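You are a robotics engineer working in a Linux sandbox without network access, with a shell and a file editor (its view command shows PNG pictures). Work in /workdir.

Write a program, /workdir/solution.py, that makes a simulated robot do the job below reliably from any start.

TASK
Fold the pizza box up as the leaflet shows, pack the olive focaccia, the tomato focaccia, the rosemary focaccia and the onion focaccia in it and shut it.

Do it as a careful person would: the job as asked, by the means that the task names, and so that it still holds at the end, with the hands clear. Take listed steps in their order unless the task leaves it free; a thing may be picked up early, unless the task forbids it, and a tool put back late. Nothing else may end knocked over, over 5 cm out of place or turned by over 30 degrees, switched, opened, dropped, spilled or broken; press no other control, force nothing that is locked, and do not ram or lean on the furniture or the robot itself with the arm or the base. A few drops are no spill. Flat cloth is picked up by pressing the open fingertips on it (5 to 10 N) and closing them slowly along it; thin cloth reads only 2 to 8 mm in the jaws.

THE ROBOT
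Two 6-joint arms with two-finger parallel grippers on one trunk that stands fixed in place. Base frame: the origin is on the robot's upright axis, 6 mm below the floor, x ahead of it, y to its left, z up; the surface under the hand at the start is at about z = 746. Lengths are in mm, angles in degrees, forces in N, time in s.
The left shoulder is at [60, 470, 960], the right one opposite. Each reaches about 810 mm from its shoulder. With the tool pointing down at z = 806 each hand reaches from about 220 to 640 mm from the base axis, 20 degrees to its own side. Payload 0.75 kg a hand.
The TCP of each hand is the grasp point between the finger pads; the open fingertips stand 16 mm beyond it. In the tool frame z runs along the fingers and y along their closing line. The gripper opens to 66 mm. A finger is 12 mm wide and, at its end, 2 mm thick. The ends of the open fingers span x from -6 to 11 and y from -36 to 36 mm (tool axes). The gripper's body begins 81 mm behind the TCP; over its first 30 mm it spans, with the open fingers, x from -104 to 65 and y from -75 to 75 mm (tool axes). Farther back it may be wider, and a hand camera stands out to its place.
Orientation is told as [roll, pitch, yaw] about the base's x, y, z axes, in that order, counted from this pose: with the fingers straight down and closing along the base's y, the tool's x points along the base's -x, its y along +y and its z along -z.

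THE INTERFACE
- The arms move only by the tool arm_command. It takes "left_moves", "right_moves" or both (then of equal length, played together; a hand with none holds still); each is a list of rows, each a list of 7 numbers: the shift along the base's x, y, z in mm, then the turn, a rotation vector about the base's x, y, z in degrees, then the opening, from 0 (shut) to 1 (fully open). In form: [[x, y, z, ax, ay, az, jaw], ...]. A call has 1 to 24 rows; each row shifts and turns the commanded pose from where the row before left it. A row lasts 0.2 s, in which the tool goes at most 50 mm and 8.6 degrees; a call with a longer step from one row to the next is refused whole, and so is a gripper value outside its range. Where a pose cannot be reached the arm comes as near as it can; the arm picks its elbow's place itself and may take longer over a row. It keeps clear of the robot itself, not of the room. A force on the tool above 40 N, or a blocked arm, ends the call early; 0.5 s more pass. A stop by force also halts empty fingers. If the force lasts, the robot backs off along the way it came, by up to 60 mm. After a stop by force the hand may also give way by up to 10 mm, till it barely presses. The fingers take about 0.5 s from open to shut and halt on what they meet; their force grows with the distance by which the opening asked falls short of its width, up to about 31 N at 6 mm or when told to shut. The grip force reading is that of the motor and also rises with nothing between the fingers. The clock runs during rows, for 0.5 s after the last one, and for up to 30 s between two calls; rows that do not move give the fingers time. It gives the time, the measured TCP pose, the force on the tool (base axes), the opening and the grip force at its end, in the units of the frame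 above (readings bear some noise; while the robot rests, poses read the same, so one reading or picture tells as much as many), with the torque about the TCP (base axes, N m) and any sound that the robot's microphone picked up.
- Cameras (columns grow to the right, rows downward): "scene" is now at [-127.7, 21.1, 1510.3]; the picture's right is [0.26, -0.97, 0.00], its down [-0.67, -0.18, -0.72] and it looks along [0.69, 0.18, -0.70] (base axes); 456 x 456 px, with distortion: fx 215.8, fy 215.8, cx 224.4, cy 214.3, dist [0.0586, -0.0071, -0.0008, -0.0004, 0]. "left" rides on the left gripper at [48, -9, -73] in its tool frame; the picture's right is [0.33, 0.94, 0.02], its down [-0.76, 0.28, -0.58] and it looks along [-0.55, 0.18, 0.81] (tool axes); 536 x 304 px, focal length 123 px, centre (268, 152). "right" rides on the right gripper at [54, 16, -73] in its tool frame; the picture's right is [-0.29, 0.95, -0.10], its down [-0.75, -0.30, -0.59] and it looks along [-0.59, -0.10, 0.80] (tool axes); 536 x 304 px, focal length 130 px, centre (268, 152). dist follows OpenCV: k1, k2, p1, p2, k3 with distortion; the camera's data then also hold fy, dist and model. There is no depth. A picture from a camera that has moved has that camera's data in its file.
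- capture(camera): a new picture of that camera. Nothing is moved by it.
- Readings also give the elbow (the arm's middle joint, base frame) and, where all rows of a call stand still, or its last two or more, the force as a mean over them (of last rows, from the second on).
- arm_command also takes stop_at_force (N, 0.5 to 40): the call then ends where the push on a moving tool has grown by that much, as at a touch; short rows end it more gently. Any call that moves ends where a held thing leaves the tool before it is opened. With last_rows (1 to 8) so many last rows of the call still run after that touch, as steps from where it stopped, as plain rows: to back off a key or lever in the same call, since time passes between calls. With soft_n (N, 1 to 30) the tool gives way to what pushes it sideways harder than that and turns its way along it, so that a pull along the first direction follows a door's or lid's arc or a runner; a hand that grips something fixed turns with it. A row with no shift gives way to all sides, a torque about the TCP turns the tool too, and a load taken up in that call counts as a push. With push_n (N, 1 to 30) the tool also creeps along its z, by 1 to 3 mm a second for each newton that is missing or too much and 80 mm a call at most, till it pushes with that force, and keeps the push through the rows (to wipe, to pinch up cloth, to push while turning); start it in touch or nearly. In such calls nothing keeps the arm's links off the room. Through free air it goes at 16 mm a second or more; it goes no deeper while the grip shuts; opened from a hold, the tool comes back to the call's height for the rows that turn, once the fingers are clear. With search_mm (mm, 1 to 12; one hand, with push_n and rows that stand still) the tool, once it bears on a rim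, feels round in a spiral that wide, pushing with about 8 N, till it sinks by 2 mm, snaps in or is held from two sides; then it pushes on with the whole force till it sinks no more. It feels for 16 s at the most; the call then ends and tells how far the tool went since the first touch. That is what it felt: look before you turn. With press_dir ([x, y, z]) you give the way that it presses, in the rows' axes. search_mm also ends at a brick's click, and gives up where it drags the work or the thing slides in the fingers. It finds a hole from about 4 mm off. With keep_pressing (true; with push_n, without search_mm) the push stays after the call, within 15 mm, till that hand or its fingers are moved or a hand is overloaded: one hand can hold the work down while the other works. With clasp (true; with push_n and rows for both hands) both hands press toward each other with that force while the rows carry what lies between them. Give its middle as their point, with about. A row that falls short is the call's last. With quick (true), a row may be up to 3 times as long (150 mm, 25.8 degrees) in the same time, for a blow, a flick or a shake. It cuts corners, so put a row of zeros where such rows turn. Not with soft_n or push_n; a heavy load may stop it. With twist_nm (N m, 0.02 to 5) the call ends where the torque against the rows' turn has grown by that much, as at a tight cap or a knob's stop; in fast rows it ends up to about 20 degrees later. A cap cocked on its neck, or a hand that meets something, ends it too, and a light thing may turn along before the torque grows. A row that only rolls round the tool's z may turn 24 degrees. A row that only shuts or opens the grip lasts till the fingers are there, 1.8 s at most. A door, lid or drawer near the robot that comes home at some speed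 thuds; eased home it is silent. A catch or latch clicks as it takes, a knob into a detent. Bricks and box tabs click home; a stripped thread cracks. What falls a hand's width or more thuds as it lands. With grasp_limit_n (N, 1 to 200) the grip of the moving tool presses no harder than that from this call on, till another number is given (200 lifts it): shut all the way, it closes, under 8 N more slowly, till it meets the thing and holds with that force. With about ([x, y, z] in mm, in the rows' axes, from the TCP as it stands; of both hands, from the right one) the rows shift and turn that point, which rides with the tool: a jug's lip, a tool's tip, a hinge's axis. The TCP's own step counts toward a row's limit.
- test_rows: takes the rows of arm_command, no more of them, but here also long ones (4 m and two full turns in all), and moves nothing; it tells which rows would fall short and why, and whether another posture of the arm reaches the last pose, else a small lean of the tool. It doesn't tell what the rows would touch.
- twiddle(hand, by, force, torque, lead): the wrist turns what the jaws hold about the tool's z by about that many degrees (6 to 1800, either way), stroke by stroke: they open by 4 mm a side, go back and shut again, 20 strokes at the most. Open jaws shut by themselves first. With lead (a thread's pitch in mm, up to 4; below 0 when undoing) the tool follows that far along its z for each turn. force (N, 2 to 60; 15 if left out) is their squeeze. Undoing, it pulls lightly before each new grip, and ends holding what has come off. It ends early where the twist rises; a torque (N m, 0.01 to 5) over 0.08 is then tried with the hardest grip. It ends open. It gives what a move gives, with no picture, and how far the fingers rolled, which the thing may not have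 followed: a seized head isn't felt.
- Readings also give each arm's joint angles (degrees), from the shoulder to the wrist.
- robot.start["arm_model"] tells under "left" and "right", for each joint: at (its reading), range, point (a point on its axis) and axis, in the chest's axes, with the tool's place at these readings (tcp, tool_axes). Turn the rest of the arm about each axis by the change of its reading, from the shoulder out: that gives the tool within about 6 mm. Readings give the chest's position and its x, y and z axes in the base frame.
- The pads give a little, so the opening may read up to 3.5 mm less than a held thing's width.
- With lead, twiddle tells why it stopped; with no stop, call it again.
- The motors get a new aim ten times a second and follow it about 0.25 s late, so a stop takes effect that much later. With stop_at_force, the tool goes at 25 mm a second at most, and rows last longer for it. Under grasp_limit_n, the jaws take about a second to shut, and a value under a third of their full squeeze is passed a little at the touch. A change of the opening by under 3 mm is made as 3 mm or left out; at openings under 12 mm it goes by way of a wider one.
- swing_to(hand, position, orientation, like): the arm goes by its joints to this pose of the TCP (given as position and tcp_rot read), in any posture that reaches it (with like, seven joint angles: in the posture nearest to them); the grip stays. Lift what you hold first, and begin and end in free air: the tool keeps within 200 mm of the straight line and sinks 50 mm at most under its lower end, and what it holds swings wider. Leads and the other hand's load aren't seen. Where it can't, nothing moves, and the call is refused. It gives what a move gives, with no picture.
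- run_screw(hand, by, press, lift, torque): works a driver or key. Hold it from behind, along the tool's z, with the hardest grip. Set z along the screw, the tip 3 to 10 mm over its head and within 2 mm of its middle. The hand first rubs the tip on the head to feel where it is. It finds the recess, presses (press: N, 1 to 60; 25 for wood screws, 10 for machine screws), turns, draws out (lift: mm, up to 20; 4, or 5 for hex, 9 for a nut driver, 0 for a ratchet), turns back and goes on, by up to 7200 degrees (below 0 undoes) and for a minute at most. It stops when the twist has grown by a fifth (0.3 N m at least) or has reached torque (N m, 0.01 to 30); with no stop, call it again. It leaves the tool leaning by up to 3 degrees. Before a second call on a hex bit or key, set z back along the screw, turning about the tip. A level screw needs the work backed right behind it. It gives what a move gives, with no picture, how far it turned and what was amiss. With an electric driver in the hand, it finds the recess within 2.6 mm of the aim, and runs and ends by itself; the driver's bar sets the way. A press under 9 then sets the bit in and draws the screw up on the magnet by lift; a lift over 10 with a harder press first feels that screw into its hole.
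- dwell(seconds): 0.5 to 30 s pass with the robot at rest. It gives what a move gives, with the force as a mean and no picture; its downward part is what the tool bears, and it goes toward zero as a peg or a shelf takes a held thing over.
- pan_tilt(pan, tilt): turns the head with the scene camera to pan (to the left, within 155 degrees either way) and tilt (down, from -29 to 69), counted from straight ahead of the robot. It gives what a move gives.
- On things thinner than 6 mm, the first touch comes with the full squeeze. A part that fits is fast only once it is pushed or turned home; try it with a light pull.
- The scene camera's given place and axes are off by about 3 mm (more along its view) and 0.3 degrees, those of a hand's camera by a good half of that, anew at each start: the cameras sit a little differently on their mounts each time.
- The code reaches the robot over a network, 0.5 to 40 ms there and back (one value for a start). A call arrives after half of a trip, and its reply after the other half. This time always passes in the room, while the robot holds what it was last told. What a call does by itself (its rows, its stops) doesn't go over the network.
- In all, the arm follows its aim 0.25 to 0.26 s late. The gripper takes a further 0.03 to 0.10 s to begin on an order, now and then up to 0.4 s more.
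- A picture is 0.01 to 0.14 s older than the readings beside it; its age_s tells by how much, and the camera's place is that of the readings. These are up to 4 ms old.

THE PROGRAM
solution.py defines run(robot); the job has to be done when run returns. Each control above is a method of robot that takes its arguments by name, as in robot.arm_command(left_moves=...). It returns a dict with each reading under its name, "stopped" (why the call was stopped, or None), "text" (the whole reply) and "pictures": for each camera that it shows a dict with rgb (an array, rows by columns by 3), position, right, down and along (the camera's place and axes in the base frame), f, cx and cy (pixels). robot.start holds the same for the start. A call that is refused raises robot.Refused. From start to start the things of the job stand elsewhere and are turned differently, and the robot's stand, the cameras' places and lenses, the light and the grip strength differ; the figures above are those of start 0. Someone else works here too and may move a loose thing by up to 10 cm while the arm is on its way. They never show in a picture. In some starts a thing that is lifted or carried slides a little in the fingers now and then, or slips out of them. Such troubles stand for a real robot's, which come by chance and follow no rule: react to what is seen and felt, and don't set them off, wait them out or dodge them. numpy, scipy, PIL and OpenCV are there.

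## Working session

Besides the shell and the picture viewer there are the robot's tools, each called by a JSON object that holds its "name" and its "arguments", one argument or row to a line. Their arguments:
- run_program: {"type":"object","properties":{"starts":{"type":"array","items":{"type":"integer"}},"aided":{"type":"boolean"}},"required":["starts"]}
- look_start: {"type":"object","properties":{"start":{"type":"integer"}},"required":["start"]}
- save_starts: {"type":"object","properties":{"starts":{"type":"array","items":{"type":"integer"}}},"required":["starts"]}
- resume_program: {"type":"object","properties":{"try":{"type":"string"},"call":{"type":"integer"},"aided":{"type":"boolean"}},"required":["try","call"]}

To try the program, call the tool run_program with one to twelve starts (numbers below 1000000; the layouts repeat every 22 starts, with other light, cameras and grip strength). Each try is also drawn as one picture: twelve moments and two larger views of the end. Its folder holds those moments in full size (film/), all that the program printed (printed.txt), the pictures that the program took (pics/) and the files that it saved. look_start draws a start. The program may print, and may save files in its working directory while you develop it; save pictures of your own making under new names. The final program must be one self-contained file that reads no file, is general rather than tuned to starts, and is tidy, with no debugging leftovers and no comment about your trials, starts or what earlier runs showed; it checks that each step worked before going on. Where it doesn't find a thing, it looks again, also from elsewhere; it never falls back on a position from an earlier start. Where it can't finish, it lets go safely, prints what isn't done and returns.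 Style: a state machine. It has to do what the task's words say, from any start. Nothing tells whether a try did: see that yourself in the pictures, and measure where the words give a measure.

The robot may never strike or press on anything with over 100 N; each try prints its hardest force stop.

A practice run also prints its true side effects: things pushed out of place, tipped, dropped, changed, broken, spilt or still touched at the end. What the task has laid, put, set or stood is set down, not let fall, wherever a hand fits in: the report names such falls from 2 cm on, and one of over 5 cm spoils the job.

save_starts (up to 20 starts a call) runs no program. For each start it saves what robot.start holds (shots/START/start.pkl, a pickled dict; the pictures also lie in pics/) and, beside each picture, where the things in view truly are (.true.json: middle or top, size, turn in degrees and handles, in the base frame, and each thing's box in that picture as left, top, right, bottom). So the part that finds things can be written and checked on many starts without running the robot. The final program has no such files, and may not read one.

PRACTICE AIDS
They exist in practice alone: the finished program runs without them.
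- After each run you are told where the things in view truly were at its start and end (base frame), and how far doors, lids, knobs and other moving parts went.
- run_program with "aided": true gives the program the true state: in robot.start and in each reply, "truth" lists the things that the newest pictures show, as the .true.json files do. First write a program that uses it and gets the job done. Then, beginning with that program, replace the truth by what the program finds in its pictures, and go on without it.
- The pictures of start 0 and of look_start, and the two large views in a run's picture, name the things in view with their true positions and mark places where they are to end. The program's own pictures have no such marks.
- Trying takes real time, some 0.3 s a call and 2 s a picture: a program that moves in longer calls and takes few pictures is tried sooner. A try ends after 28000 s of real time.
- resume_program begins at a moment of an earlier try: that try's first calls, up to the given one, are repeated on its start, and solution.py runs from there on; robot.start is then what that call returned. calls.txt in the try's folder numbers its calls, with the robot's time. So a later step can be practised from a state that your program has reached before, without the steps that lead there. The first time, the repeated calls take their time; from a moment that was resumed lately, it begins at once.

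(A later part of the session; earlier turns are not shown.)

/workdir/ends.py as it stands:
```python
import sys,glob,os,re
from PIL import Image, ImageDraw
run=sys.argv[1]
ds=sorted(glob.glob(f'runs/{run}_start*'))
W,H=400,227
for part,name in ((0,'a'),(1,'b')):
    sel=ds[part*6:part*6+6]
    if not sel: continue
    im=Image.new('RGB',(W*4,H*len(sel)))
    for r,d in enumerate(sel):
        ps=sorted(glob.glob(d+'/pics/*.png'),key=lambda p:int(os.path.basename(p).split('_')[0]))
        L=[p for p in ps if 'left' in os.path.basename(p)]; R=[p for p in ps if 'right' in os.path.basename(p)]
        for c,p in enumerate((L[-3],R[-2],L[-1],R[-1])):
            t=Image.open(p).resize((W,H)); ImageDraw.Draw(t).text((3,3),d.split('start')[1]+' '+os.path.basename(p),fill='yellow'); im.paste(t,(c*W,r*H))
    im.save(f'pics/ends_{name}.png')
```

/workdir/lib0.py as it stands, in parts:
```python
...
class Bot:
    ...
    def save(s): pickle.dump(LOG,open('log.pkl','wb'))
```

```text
truly, at the start (base frame, mm): pizza box middle [354.0, 173.0, 740.0], turned -6.0 degrees; olive focaccia middle [420.0, -233.0, 761.0], turned 148.0 degrees; pizza box inside top [354.0, 174.0, 741.0], turned -6.0 degrees; tomato focaccia middle [311.0, -181.0, 761.0], turned 60.0 degrees; rosemary focaccia middle [356.0, -283.0, 761.0], turned 36.0 degrees; onion focaccia middle [382.0, -140.0, 761.0], turned 86.0 degrees; serving board middle [370.0, -204.0, 744.0], turned 125.0 degrees; pizza box left front ear middle [218.0, 80.0, 740.0], turned to -0.0 degrees (shut 90.0, open 0.0); pizza box front wall middle [343.0, 68.0, 740.0], turned to -0.0 degrees (shut 90.0, open 0.0); pizza box wall top middle [339.0, 40.0, 740.0], turned to -0.0 degrees (shut 90.0, open 0.0); pizza box inner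 wall middle [337.0, 14.0, 740.0], turned to -0.0 degrees (shut 90.0, open 0.0); pizza box left side middle [229.0, 187.0, 740.0], turned to 0.0 degrees (shut 90.0, open 0.0); pizza box right front ear middle [467.0, 52.0, 740.0], turned to -0.0 degrees (shut 90.0, open 0.0); pizza box right side middle [479.0, 159.0, 740.0], turned to 0.0 degrees (shut 90.0, open 0.0); pizza box left back ear middle [241.0, 291.0, 740.0], turned to 0.0 degrees (shut 90.0, open 0.0); pizza box back wall middle [366.0, 278.0, 740.0], turned to -0.0 degrees (shut 90.0, open 0.0)
truly, at the end (base frame, mm): pizza box middle [385.0, 105.0, 740.0], turned -2.0 degrees; pizza box inside top [385.0, 107.0, 741.0], turned -2.0 degrees; pizza box wall top middle [381.0, 27.0, 788.0], turned to 90.3 degrees (shut 90.0, open 0.0); pizza box front wall middle [381.0, 23.0, 764.0], turned to 89.4 degrees (shut 90.0, open 0.0); pizza box inner wall middle [382.0, 31.0, 764.0], turned to 88.8 degrees (shut 90.0, open 0.0); pizza box lid flap middle [382.0, 35.0, 762.0], turned to 85.4 degrees (shut 90.0, open 0.0); pizza box lid middle [385.0, 112.0, 784.0], turned to 94.4 degrees (shut 90.0, open 0.0); pizza box left lid wing middle [291.0, 114.0, 766.0], turned to 99.7 degrees (shut 90.0, open 0.0); pizza box left side middle [283.0, 110.0, 764.0], turned to 89.6 degrees (shut 90.0, open 0.0); pizza box left back ear middle [314.0, 187.0, 764.0], turned to 90.0 degrees (shut 90.0, open 0.0); pizza box back wall middle [388.0, 188.0, 764.0], turned to 87.9 degrees (shut 90.0, open 0.0); pizza box right side middle [486.0, 101.0, 764.0], turned to 89.6 degrees (shut 90.0, open 0.0); serving board middle [370.0, -204.0, 744.0], turned 125.0 degrees; leaflet middle [690.0, 105.0, 871.0], turned -95.0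 degrees
truly, parts that move: pizza box left front ear turns from 90 (shut) to 0 (open) degrees: -0 at the start, -27.9 to 153.5 on the way, 89.6 at the end; pizza box front wall turns from 90 (shut) to 0 (open) degrees: -0 at the start, -0 to 90.5 on the way, 89.4 at the end; pizza box wall top turns from 90 (shut) to 0 (open) degrees: -0 at the start, -0 to 118.2 on the way, 90.3 at the end; pizza box inner wall turns from 90 (shut) to 0 (open) degrees: -0 at the start, -0 to 103.8 on the way, 88.8 at the end; pizza box left side turns from 90 (shut) to 0 (open) degrees: 0 at the start, 0 to 148.4 on the way, 89.6 at the end; pizza box right front ear turns from 90 (shut) to 0 (open) degrees: -0 at the start, -14.4 to 152 on the way, 89.6 at the end; pizza box right side turns from 90 (shut) to 0 (open) degrees: 0 at the start, 0 to 143 on the way, 89.6 at the end; pizza box left back ear turns from 90 (shut) to 0 (open) degrees: 0 at the start, -28.1 to 168.7 on the way, 90 at the end
Starting over with packing the focaccias because the focaccia has slid in the fingers.
The box is folded, holds the four focaccias and is shut.

start 201: the program ran to its end; ended at 1644 s after 785 calls; force stops 0; side effects: none; picture: runs/146_start201/film.png
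truly, at the start (base frame, mm): pizza box middle [389.0, 184.0, 736.0], turned 8.0 degrees; olive focaccia middle [522.0, -178.0, 756.0], turned 122.0 degrees; pizza box inside top [388.0, 185.0, 738.0], turned 8.0 degrees; tomato focaccia middle [595.0, -137.0, 756.0], turned 152.0 degrees; rosemary focaccia middle [455.0, -140.0, 756.0], turned -134.0 degrees; onion focaccia middle [523.0, -84.0, 756.0], turned 88.0 degrees; pizza box front wall middle [404.0, 79.0, 736.0], turned to -0.0 degrees (shut 90.0, open 0.0); pizza box left front ear middle [280.0, 59.0, 736.0], turned to -0.0 degrees (shut 90.0, open 0.0); pizza box left side middle [264.0, 165.0, 736.0], turned to 0.0 degrees (shut 90.0, open 0.0); pizza box wall top middle [408.0, 52.0, 736.0], turned to -0.0 degrees (shut 90.0, open 0.0); pizza box inner wall middle [412.0, 25.0, 736.0], turned to -0.0 degrees (shut 90.0, open 0.0); pizza box back wall middle [374.0, 288.0, 736.0], turned to -0.0 degrees (shut 90.0, open 0.0); pizza box left back ear middle [249.0, 270.0, 736.0], turned to 0.0 degrees (shut 90.0, open 0.0); pizza box right front ear middle [528.0, 95.0, 736.0], turned to -0.0 degrees (shut 90.0, open 0.0); pizza box right side middle [513.0, 202.0, 736.0], turned to 0.0 degrees (shut 90.0, open 0.0); serving board middle [517.0, -133.0, 741.0], turned -134.0 degrees
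truly, at the end (base frame, mm): pizza box middle [388.0, 97.0, 736.0], turned -2.0 degrees; pizza box wall top middle [385.0, 19.0, 784.0], turned to 90.3 degrees (shut 90.0, open 0.0); pizza box front wall middle [385.0, 16.0, 760.0], turned to 89.4 degrees (shut 90.0, open 0.0); pizza box inner wall middle [385.0, 23.0, 761.0], turned to 88.8 degrees (shut 90.0, open 0.0); pizza box lid flap middle [385.0, 27.0, 760.0], turned to 85.4 degrees (shut 90.0, open 0.0); pizza box left lid wing middle [294.0, 106.0, 764.0], turned to 99.9 degrees (shut 90.0, open 0.0); pizza box left side middle [286.0, 101.0, 760.0], turned to 89.6 degrees (shut 90.0, open 0.0); pizza box lid middle [388.0, 104.0, 782.0], turned to 94.3 degrees (shut 90.0, open 0.0); pizza box left back ear middle [316.0, 179.0, 760.0], turned to 89.4 degrees (shut 90.0, open 0.0); pizza box back wall middle [391.0, 180.0, 760.0], turned to 87.5 degrees (shut 90.0, open 0.0); pizza box right side middle [489.0, 93.0, 760.0], turned to 89.6 degrees (shut 90.0, open 0.0); serving board middle [517.0, -133.0, 741.0], turned -134.0 degrees; leaflet middle [650.0, 442.0, 867.0], turned -83.0 degrees
truly, parts that move: pizza box front wall turns from 90 (shut) to 0 (open) degrees: -0 at the start, -0 to 90.4 on the way, 89.4 at the end; pizza box left front ear turns from 90 (shut) to 0 (open) degrees: -0 at the start, -24.6 to 154.4 on the way, 89.6 at the end; pizza box left side turns from 90 (shut) to 0 (open) degrees: 0 at the start, 0 to 147 on the way, 89.6 at the end; pizza box wall top turns from 90 (shut) to 0 (open) degrees: -0 at the start, -0 to 118.8 on the way, 90.3 at the end; pizza box inner wall turns from 90 (shut) to 0 (open) degrees: -0 at the start, -0 to 109.2 on the way, 88.8 at the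 end; pizza box back wall turns from 90 (shut) to 0 (open) degrees: -0 at the start, -1.6 to 90.6 on the way, 87.5 at the end; pizza box left back ear turns from 90 (shut) to 0 (open) degrees: 0 at the start, -25 to 164.9 on the way, 89.4 at the end; pizza box right front ear turns from 90 (shut) to 0 (open) degrees: -0 at the start, -12.8 to 146.6 on the way, 89.6 at the end
The box is folded, holds the four focaccias and is shut.

start 264: the program ran to its end; ended at 1833 s after 898 calls; force stops 0; side effects: none; picture: runs/146_start264/film.png
truly, at the start (base frame, mm): pizza box middle [386.0, 265.0, 748.0], turned -14.0 degrees; olive focaccia middle [342.0, -114.0, 770.0], turned -11.0 degrees; pizza box inside top [387.0, 267.0, 749.0], turned -14.0 degrees; tomato focaccia middle [394.0, -64.0, 770.0], turned 48.0 degrees; rosemary focaccia middle [465.0, -85.0, 770.0], turned -84.0 degrees; onion focaccia middle [404.0, -181.0, 770.0], turned -129.0 degrees; serving board middle [404.0, -99.0, 753.0], turned 144.0 degrees; pizza box front wall middle [361.0, 162.0, 748.0], turned to -0.0 degrees (shut 90.0, open 0.0); pizza box wall top middle [355.0, 136.0, 748.0], turned to -0.0 degrees (shut 90.0, open 0.0); pizza box left side middle [264.0, 295.0, 748.0], turned to 0.0 degrees (shut 90.0, open 0.0); pizza box left front ear middle [239.0, 191.0, 748.0], turned to -0.0 degrees (shut 90.0, open 0.0); pizza box inner wall middle [348.0, 110.0, 748.0], turned to -0.0 degrees (shut 90.0, open 0.0); pizza box back wall middle [412.0, 368.0, 748.0], turned to -0.0 degrees (shut 90.0, open 0.0); pizza box right side middle [508.0, 235.0, 748.0], turned to 0.0 degrees (shut 90.0, open 0.0); pizza box right front ear middle [483.0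, 131.0, 748.0], turned to -0.0 degrees (shut 90.0, open 0.0); pizza box left back ear middle [290.0, 397.0, 748.0], turned to 0.0 degrees (shut 90.0, open 0.0)
truly, at the end (base frame, mm): pizza box middle [374.0, 125.0, 748.0], turned 0.0 degrees; pizza box wall top middle [373.0, 46.0, 796.0], turned to 91.2 degrees (shut 90.0, open 0.0); pizza box front wall middle [373.0, 43.0, 772.0], turned to 89.4 degrees (shut 90.0, open 0.0); pizza box lid flap middle [373.0, 55.0, 775.0], turned to 86.6 degrees (shut 90.0, open 0.0); pizza box inner wall middle [373.0, 50.0, 772.0], turned to 88.0 degrees (shut 90.0, open 0.0); pizza box lid middle [374.0, 132.0, 795.0], turned to 93.1 degrees (shut 90.0, open 0.0); pizza box left lid wing middle [280.0, 130.0, 777.0], turned to 99.0 degrees (shut 90.0, open 0.0); pizza box left side middle [272.0, 126.0, 772.0], turned to 89.8 degrees (shut 90.0, open 0.0); serving board middle [404.0, -101.0, 753.0], turned 144.0 degrees; pizza box back wall middle [374.0, 208.0, 772.0], turned to 87.4 degrees (shut 90.0, open 0.0); pizza box right side middle [475.0, 124.0, 772.0], turned to 89.6 degrees (shut 90.0, open 0.0)
truly, parts that move: pizza box front wall turns from 90 (shut) to 0 (open) degrees: -0 at the start, -0 to 90.6 on the way, 89.4 at the end; pizza box wall top turns from 90 (shut) to 0 (open) degrees: -0 at the start, -0 to 119.3 on the way, 91.2 at the end; pizza box left side turns from 90 (shut) to 0 (open) degrees: 0 at the start, 0 to 145.1 on the way, 89.8 at the end; pizza box left front ear turns from 90 (shut) to 0 (open) degrees: -0 at the start, -19.8 to 145.5 on the way, 89.6 at the end; pizza box inner wall turns from 90 (shut) to 0 (open) degrees: -0 at the start, -0 to 107.5 on the way, 88 at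 the end; pizza box back wall turns from 90 (shut) to 0 (open) degrees: -0 at the start, -1.6 to 90.6 on the way, 87.4 at the end; pizza box right side turns from 90 (shut) to 0 (open) degrees: 0 at the start, 0 to 138.6 on the way, 89.6 at the end; pizza box right front ear turns from 90 (shut) to 0 (open) degrees: -0 at the start, -5.9 to 150.2 on the way, 89.6 at the end
Starting over with raising the near side because the finger slipped off the near side.
Starting over with raising the near side because the finger slipped off the near side.
Starting over with folding in the far wing because the far wing did not fold flat.
The box is folded, holds the four focaccias and is shut.
```

```bash
cd /workdir && cmp solution.py final_145.py && cmp solution.py runs/146_start186/solution.py && echo same && python3 ends.py 146 && cat runs/146_start186/printed.txt runs/146_start194/printed.txt && grep -n -i "left the tool\|thud" runs/14[56]_start*/calls.txt | cut -c1-260 | head
```

```text
same
Starting over with packing the focaccias because stopped in row 1 (right hand): the held thing left the tool; the commanded pose is now the measured one.
The box is folded, holds the four focaccias and is shut.
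Starting over with packing the focaccias because the focaccia has slid in the fingers.
The box is folded, holds the four focaccias and is shut.
```

View /workdir/pics/ends_a.png

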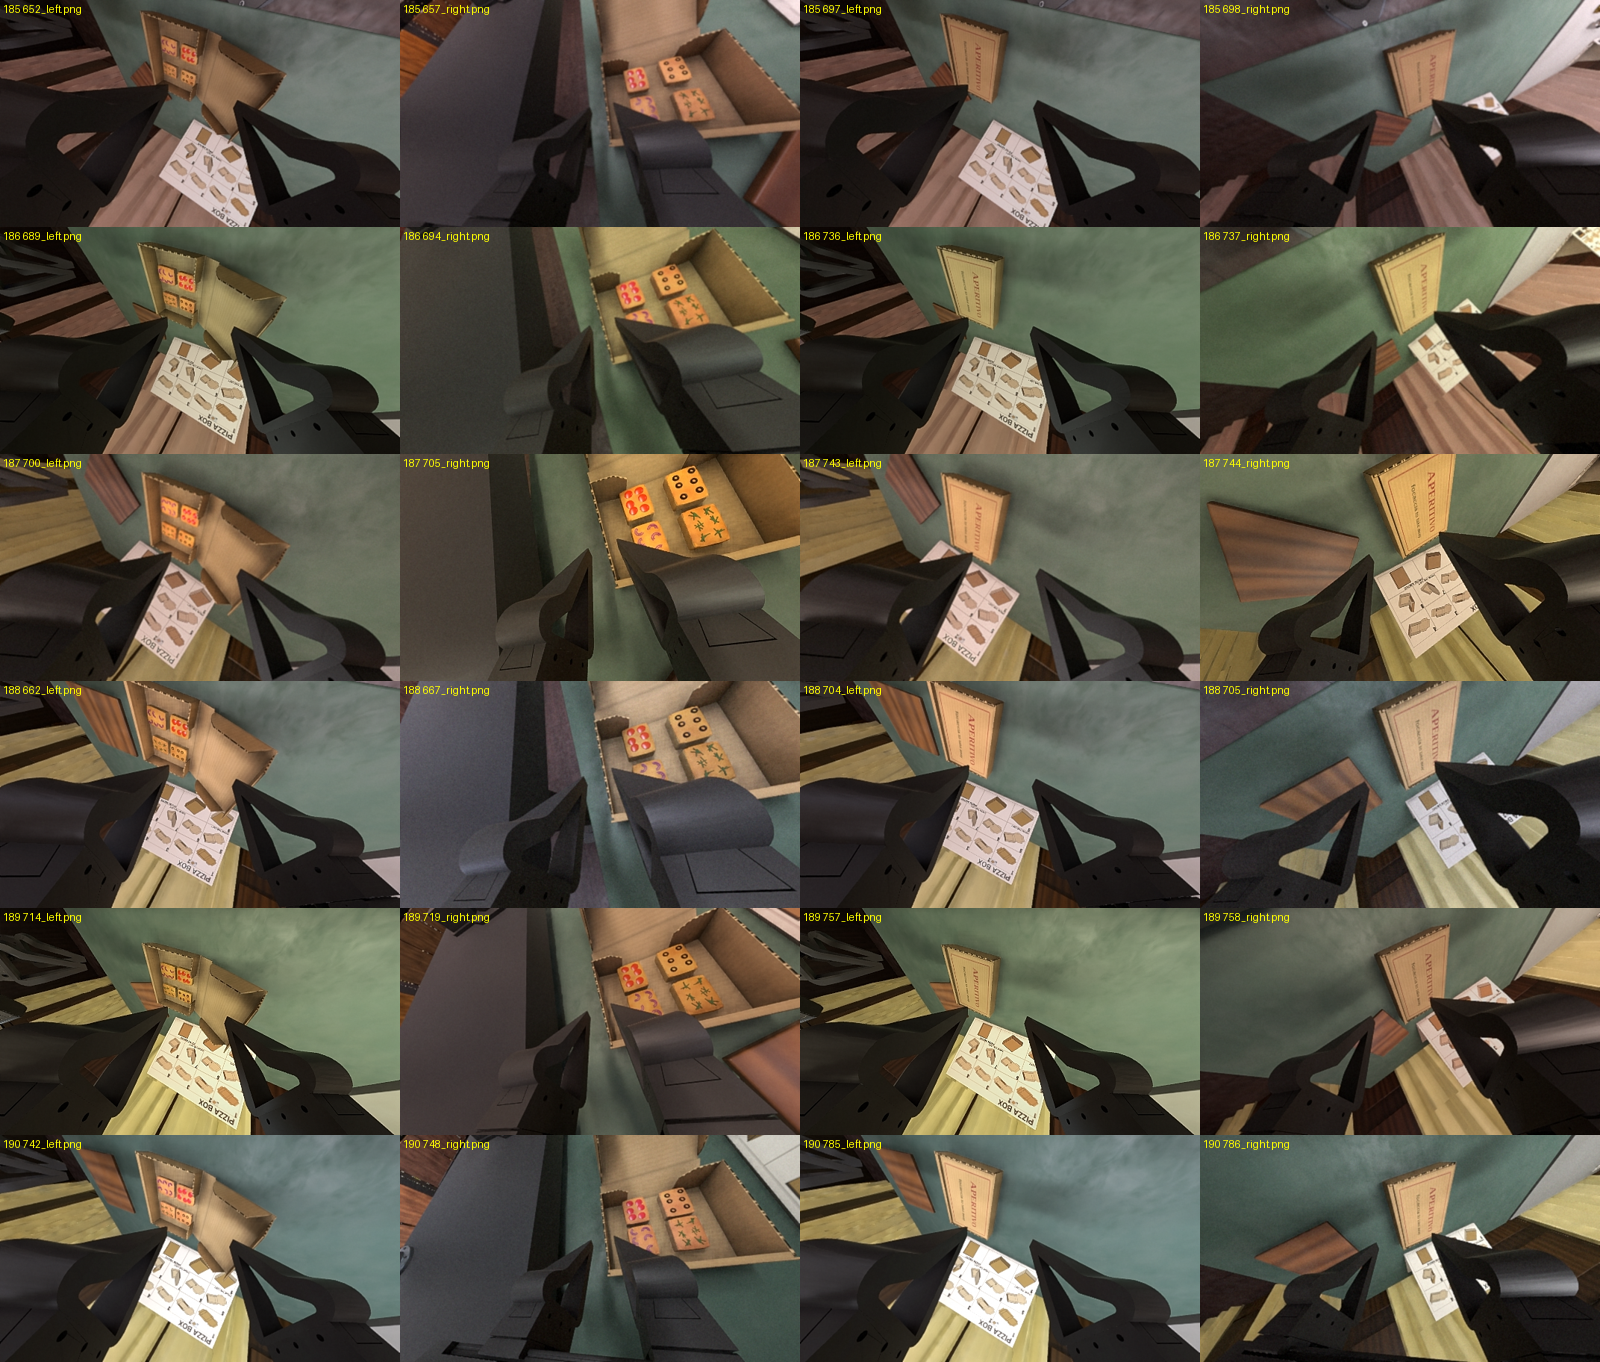

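View /workdir/pics/ends_b.png

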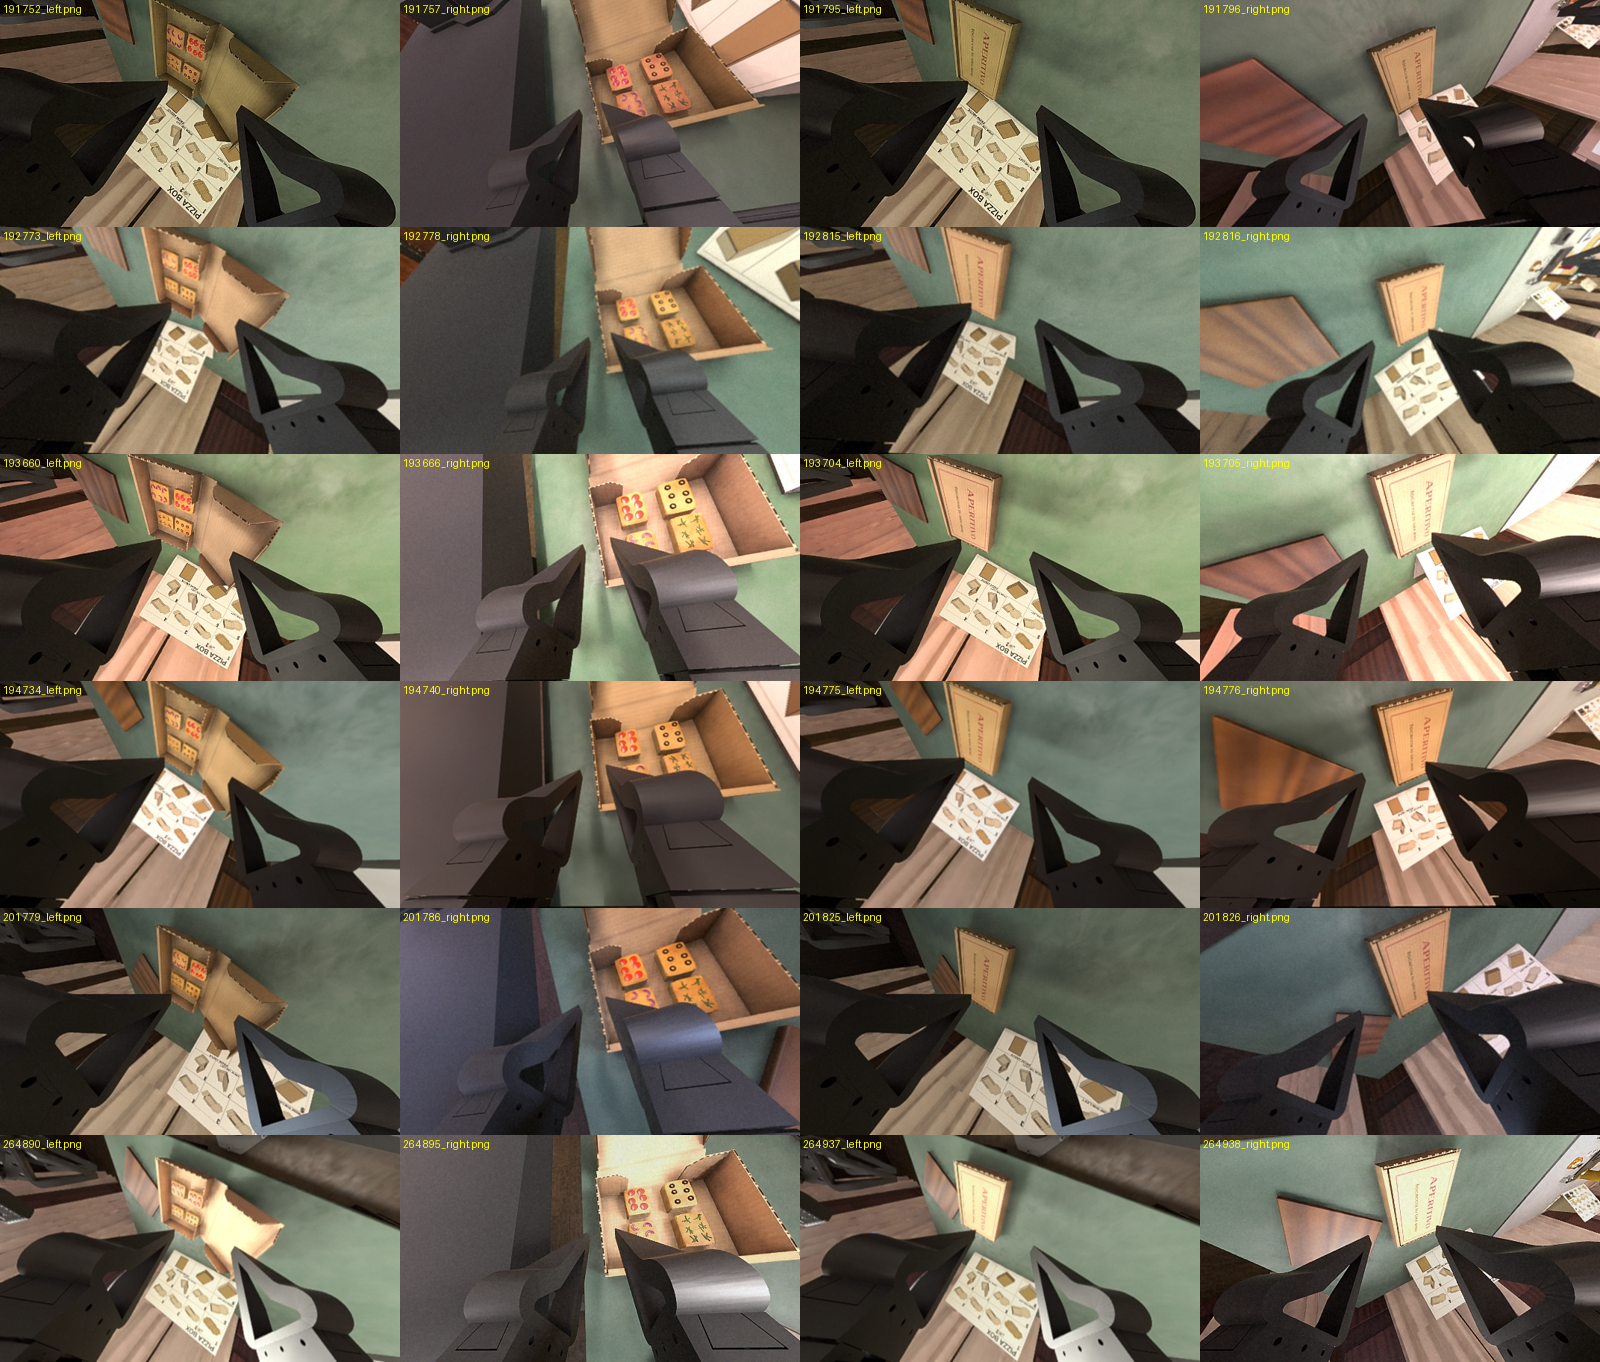

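```bash
cd /workdir && grep -n -i -E "\b(trial|debug|todo|layout|earlier run|start [0-9]+|truth|pickle|imwrite|savez?)\b|open\(" solution.py | head; echo "--imports"; grep -n "^import\|^from" solution.py; echo "--prints"; grep -n "print(" solution.py; python3 -m pyflakes solution.py 2>&1 | head; sed -n 1,22p solution.py; tail -50 solution.py
python3 - <<'E'
import glob,os
from PIL import Image, ImageDraw
ps=sorted(glob.glob('runs/146_start186/pics/*_right.png'),key=lambda p:int(os.path.basename(p).split('_')[0]))[-32:-2]
W,H=320,182
im=Image.new('RGB',(W*5,H*6))
for i,p in enumerate(ps):
    t=Image.open(p).resize((W,H)); ImageDraw.Draw(t).text((3,3),os.path.basename(p),fill='yellow'); im.paste(t,(i%5*W,i//5*H))
im.save('pics/m.png')
E
```

```text
--imports
2:import collections
3:import contextlib
4:import enum
5:import functools
6:import itertools
7:import re
9:import cv2
10:import numpy as np
11:from scipy.interpolate import interp1d
12:from scipy.ndimage import distance_transform_edt, map_coordinates
13:from scipy.optimize import linear_sum_assignment
14:from scipy.spatial.distance import cdist
15:from scipy.spatial.transform import Rotation
--prints
2069:        print(f"Starting over with {STEPS[self.number].name} because {self.reason}.")
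2080:        print(f"Stopped because {self.reason}. Not done: {', '.join(step.name for step in STEPS[self.number:])}.")
2084:        print("The box is folded, holds the four focaccias and is shut.")
python3.13: No module named pyflakes
"""Folds a pizza box from its flat blank, packs four focaccias in it and shuts it."""
import collections
import contextlib
import enum
import functools
import itertools
import re

import cv2
import numpy as np
from scipy.interpolate import interp1d
from scipy.ndimage import distance_transform_edt, map_coordinates
from scipy.optimize import linear_sum_assignment
from scipy.spatial.distance import cdist
from scipy.spatial.transform import Rotation


class Trouble(Exception):
    """A step could not be carried out."""


# ---------------------------------------------------------------- geometry
        self.look()
        return State.PLACE

    def on_work(self):
        step, self.shifts = STEPS[self.number], 0
        getattr(self, step.skill)(step.part)
        return State.CHECK

    def on_check(self):
        step = STEPS[self.number]
        self.box = self.box.folded(step.result)
        self.look(dict.fromkeys(step.least, 0), trust=12)
        for name, least in step.least.items():
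            if self.box.angle[name] < least:
                raise Trouble(f"the {name} is folded by only {self.box.angle[name]:.0f} degrees")
        self.number += 1
        return State.PLACE if self.number < len(STEPS) else State.DONE

    def on_recover(self):
        print(f"Starting over with {STEPS[self.number].name} because {self.reason}.")
        self.withdraw()
        if not self.planner:
            return State.SURVEY
        self.box = self.glance(SIDE, STEPS[self.number].result)
        self.look(STEPS[self.number].result)
        return State.PLACE

    def on_give_up(self):
        with contextlib.suppress(Trouble, self.robot.Refused):
            self.withdraw()
        print(f"Stopped because {self.reason}. Not done: {', '.join(step.name for step in STEPS[self.number:])}.")
        return State.END

    def on_done(self):
        print("The box is folded, holds the four focaccias and is shut.")
        return State.END

    def run(self, state=State.SURVEY):
        tries = collections.Counter()
        while state != State.END:
            try:
                state = getattr(self, "on_" + state.name.lower())()
            except (Trouble, self.robot.Refused) as trouble:
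                self.reason, progress = str(trouble), (self.number, len(self.filled))
                tries[progress] += 1
                state = State.RECOVER if tries[progress] < TRIES else State.GIVE_UP


def run(robot):
    Job(robot).run()
```

View /workdir/pics/m.png

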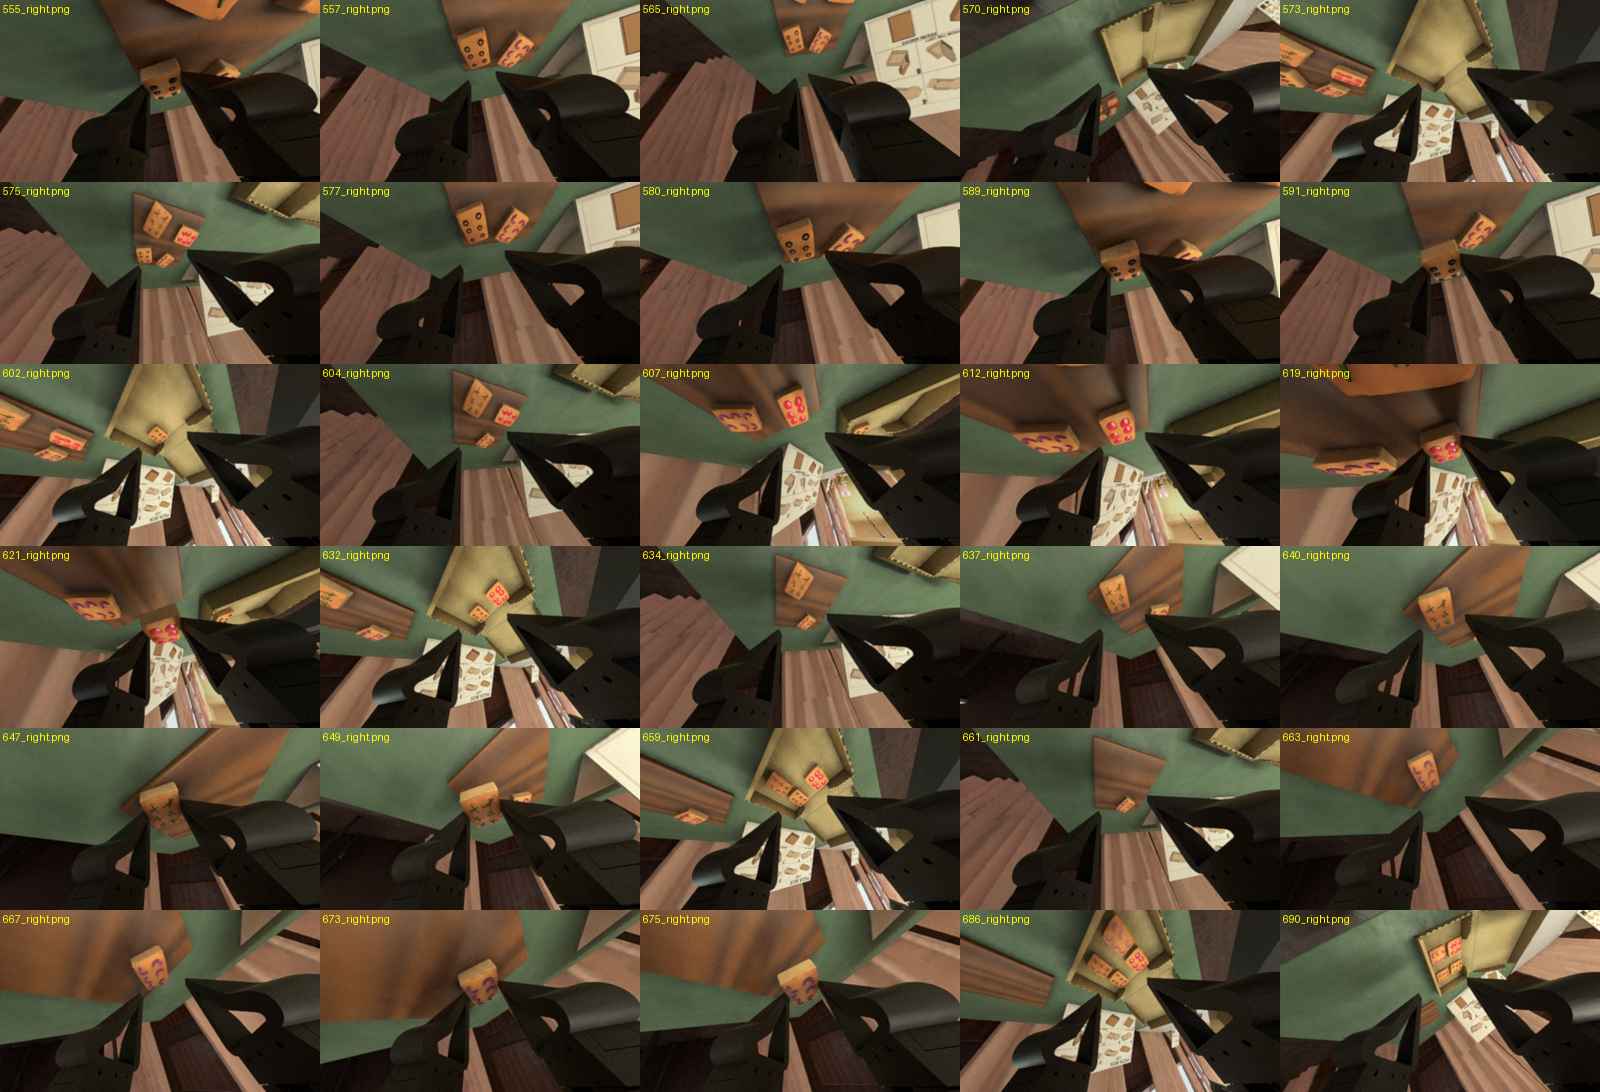

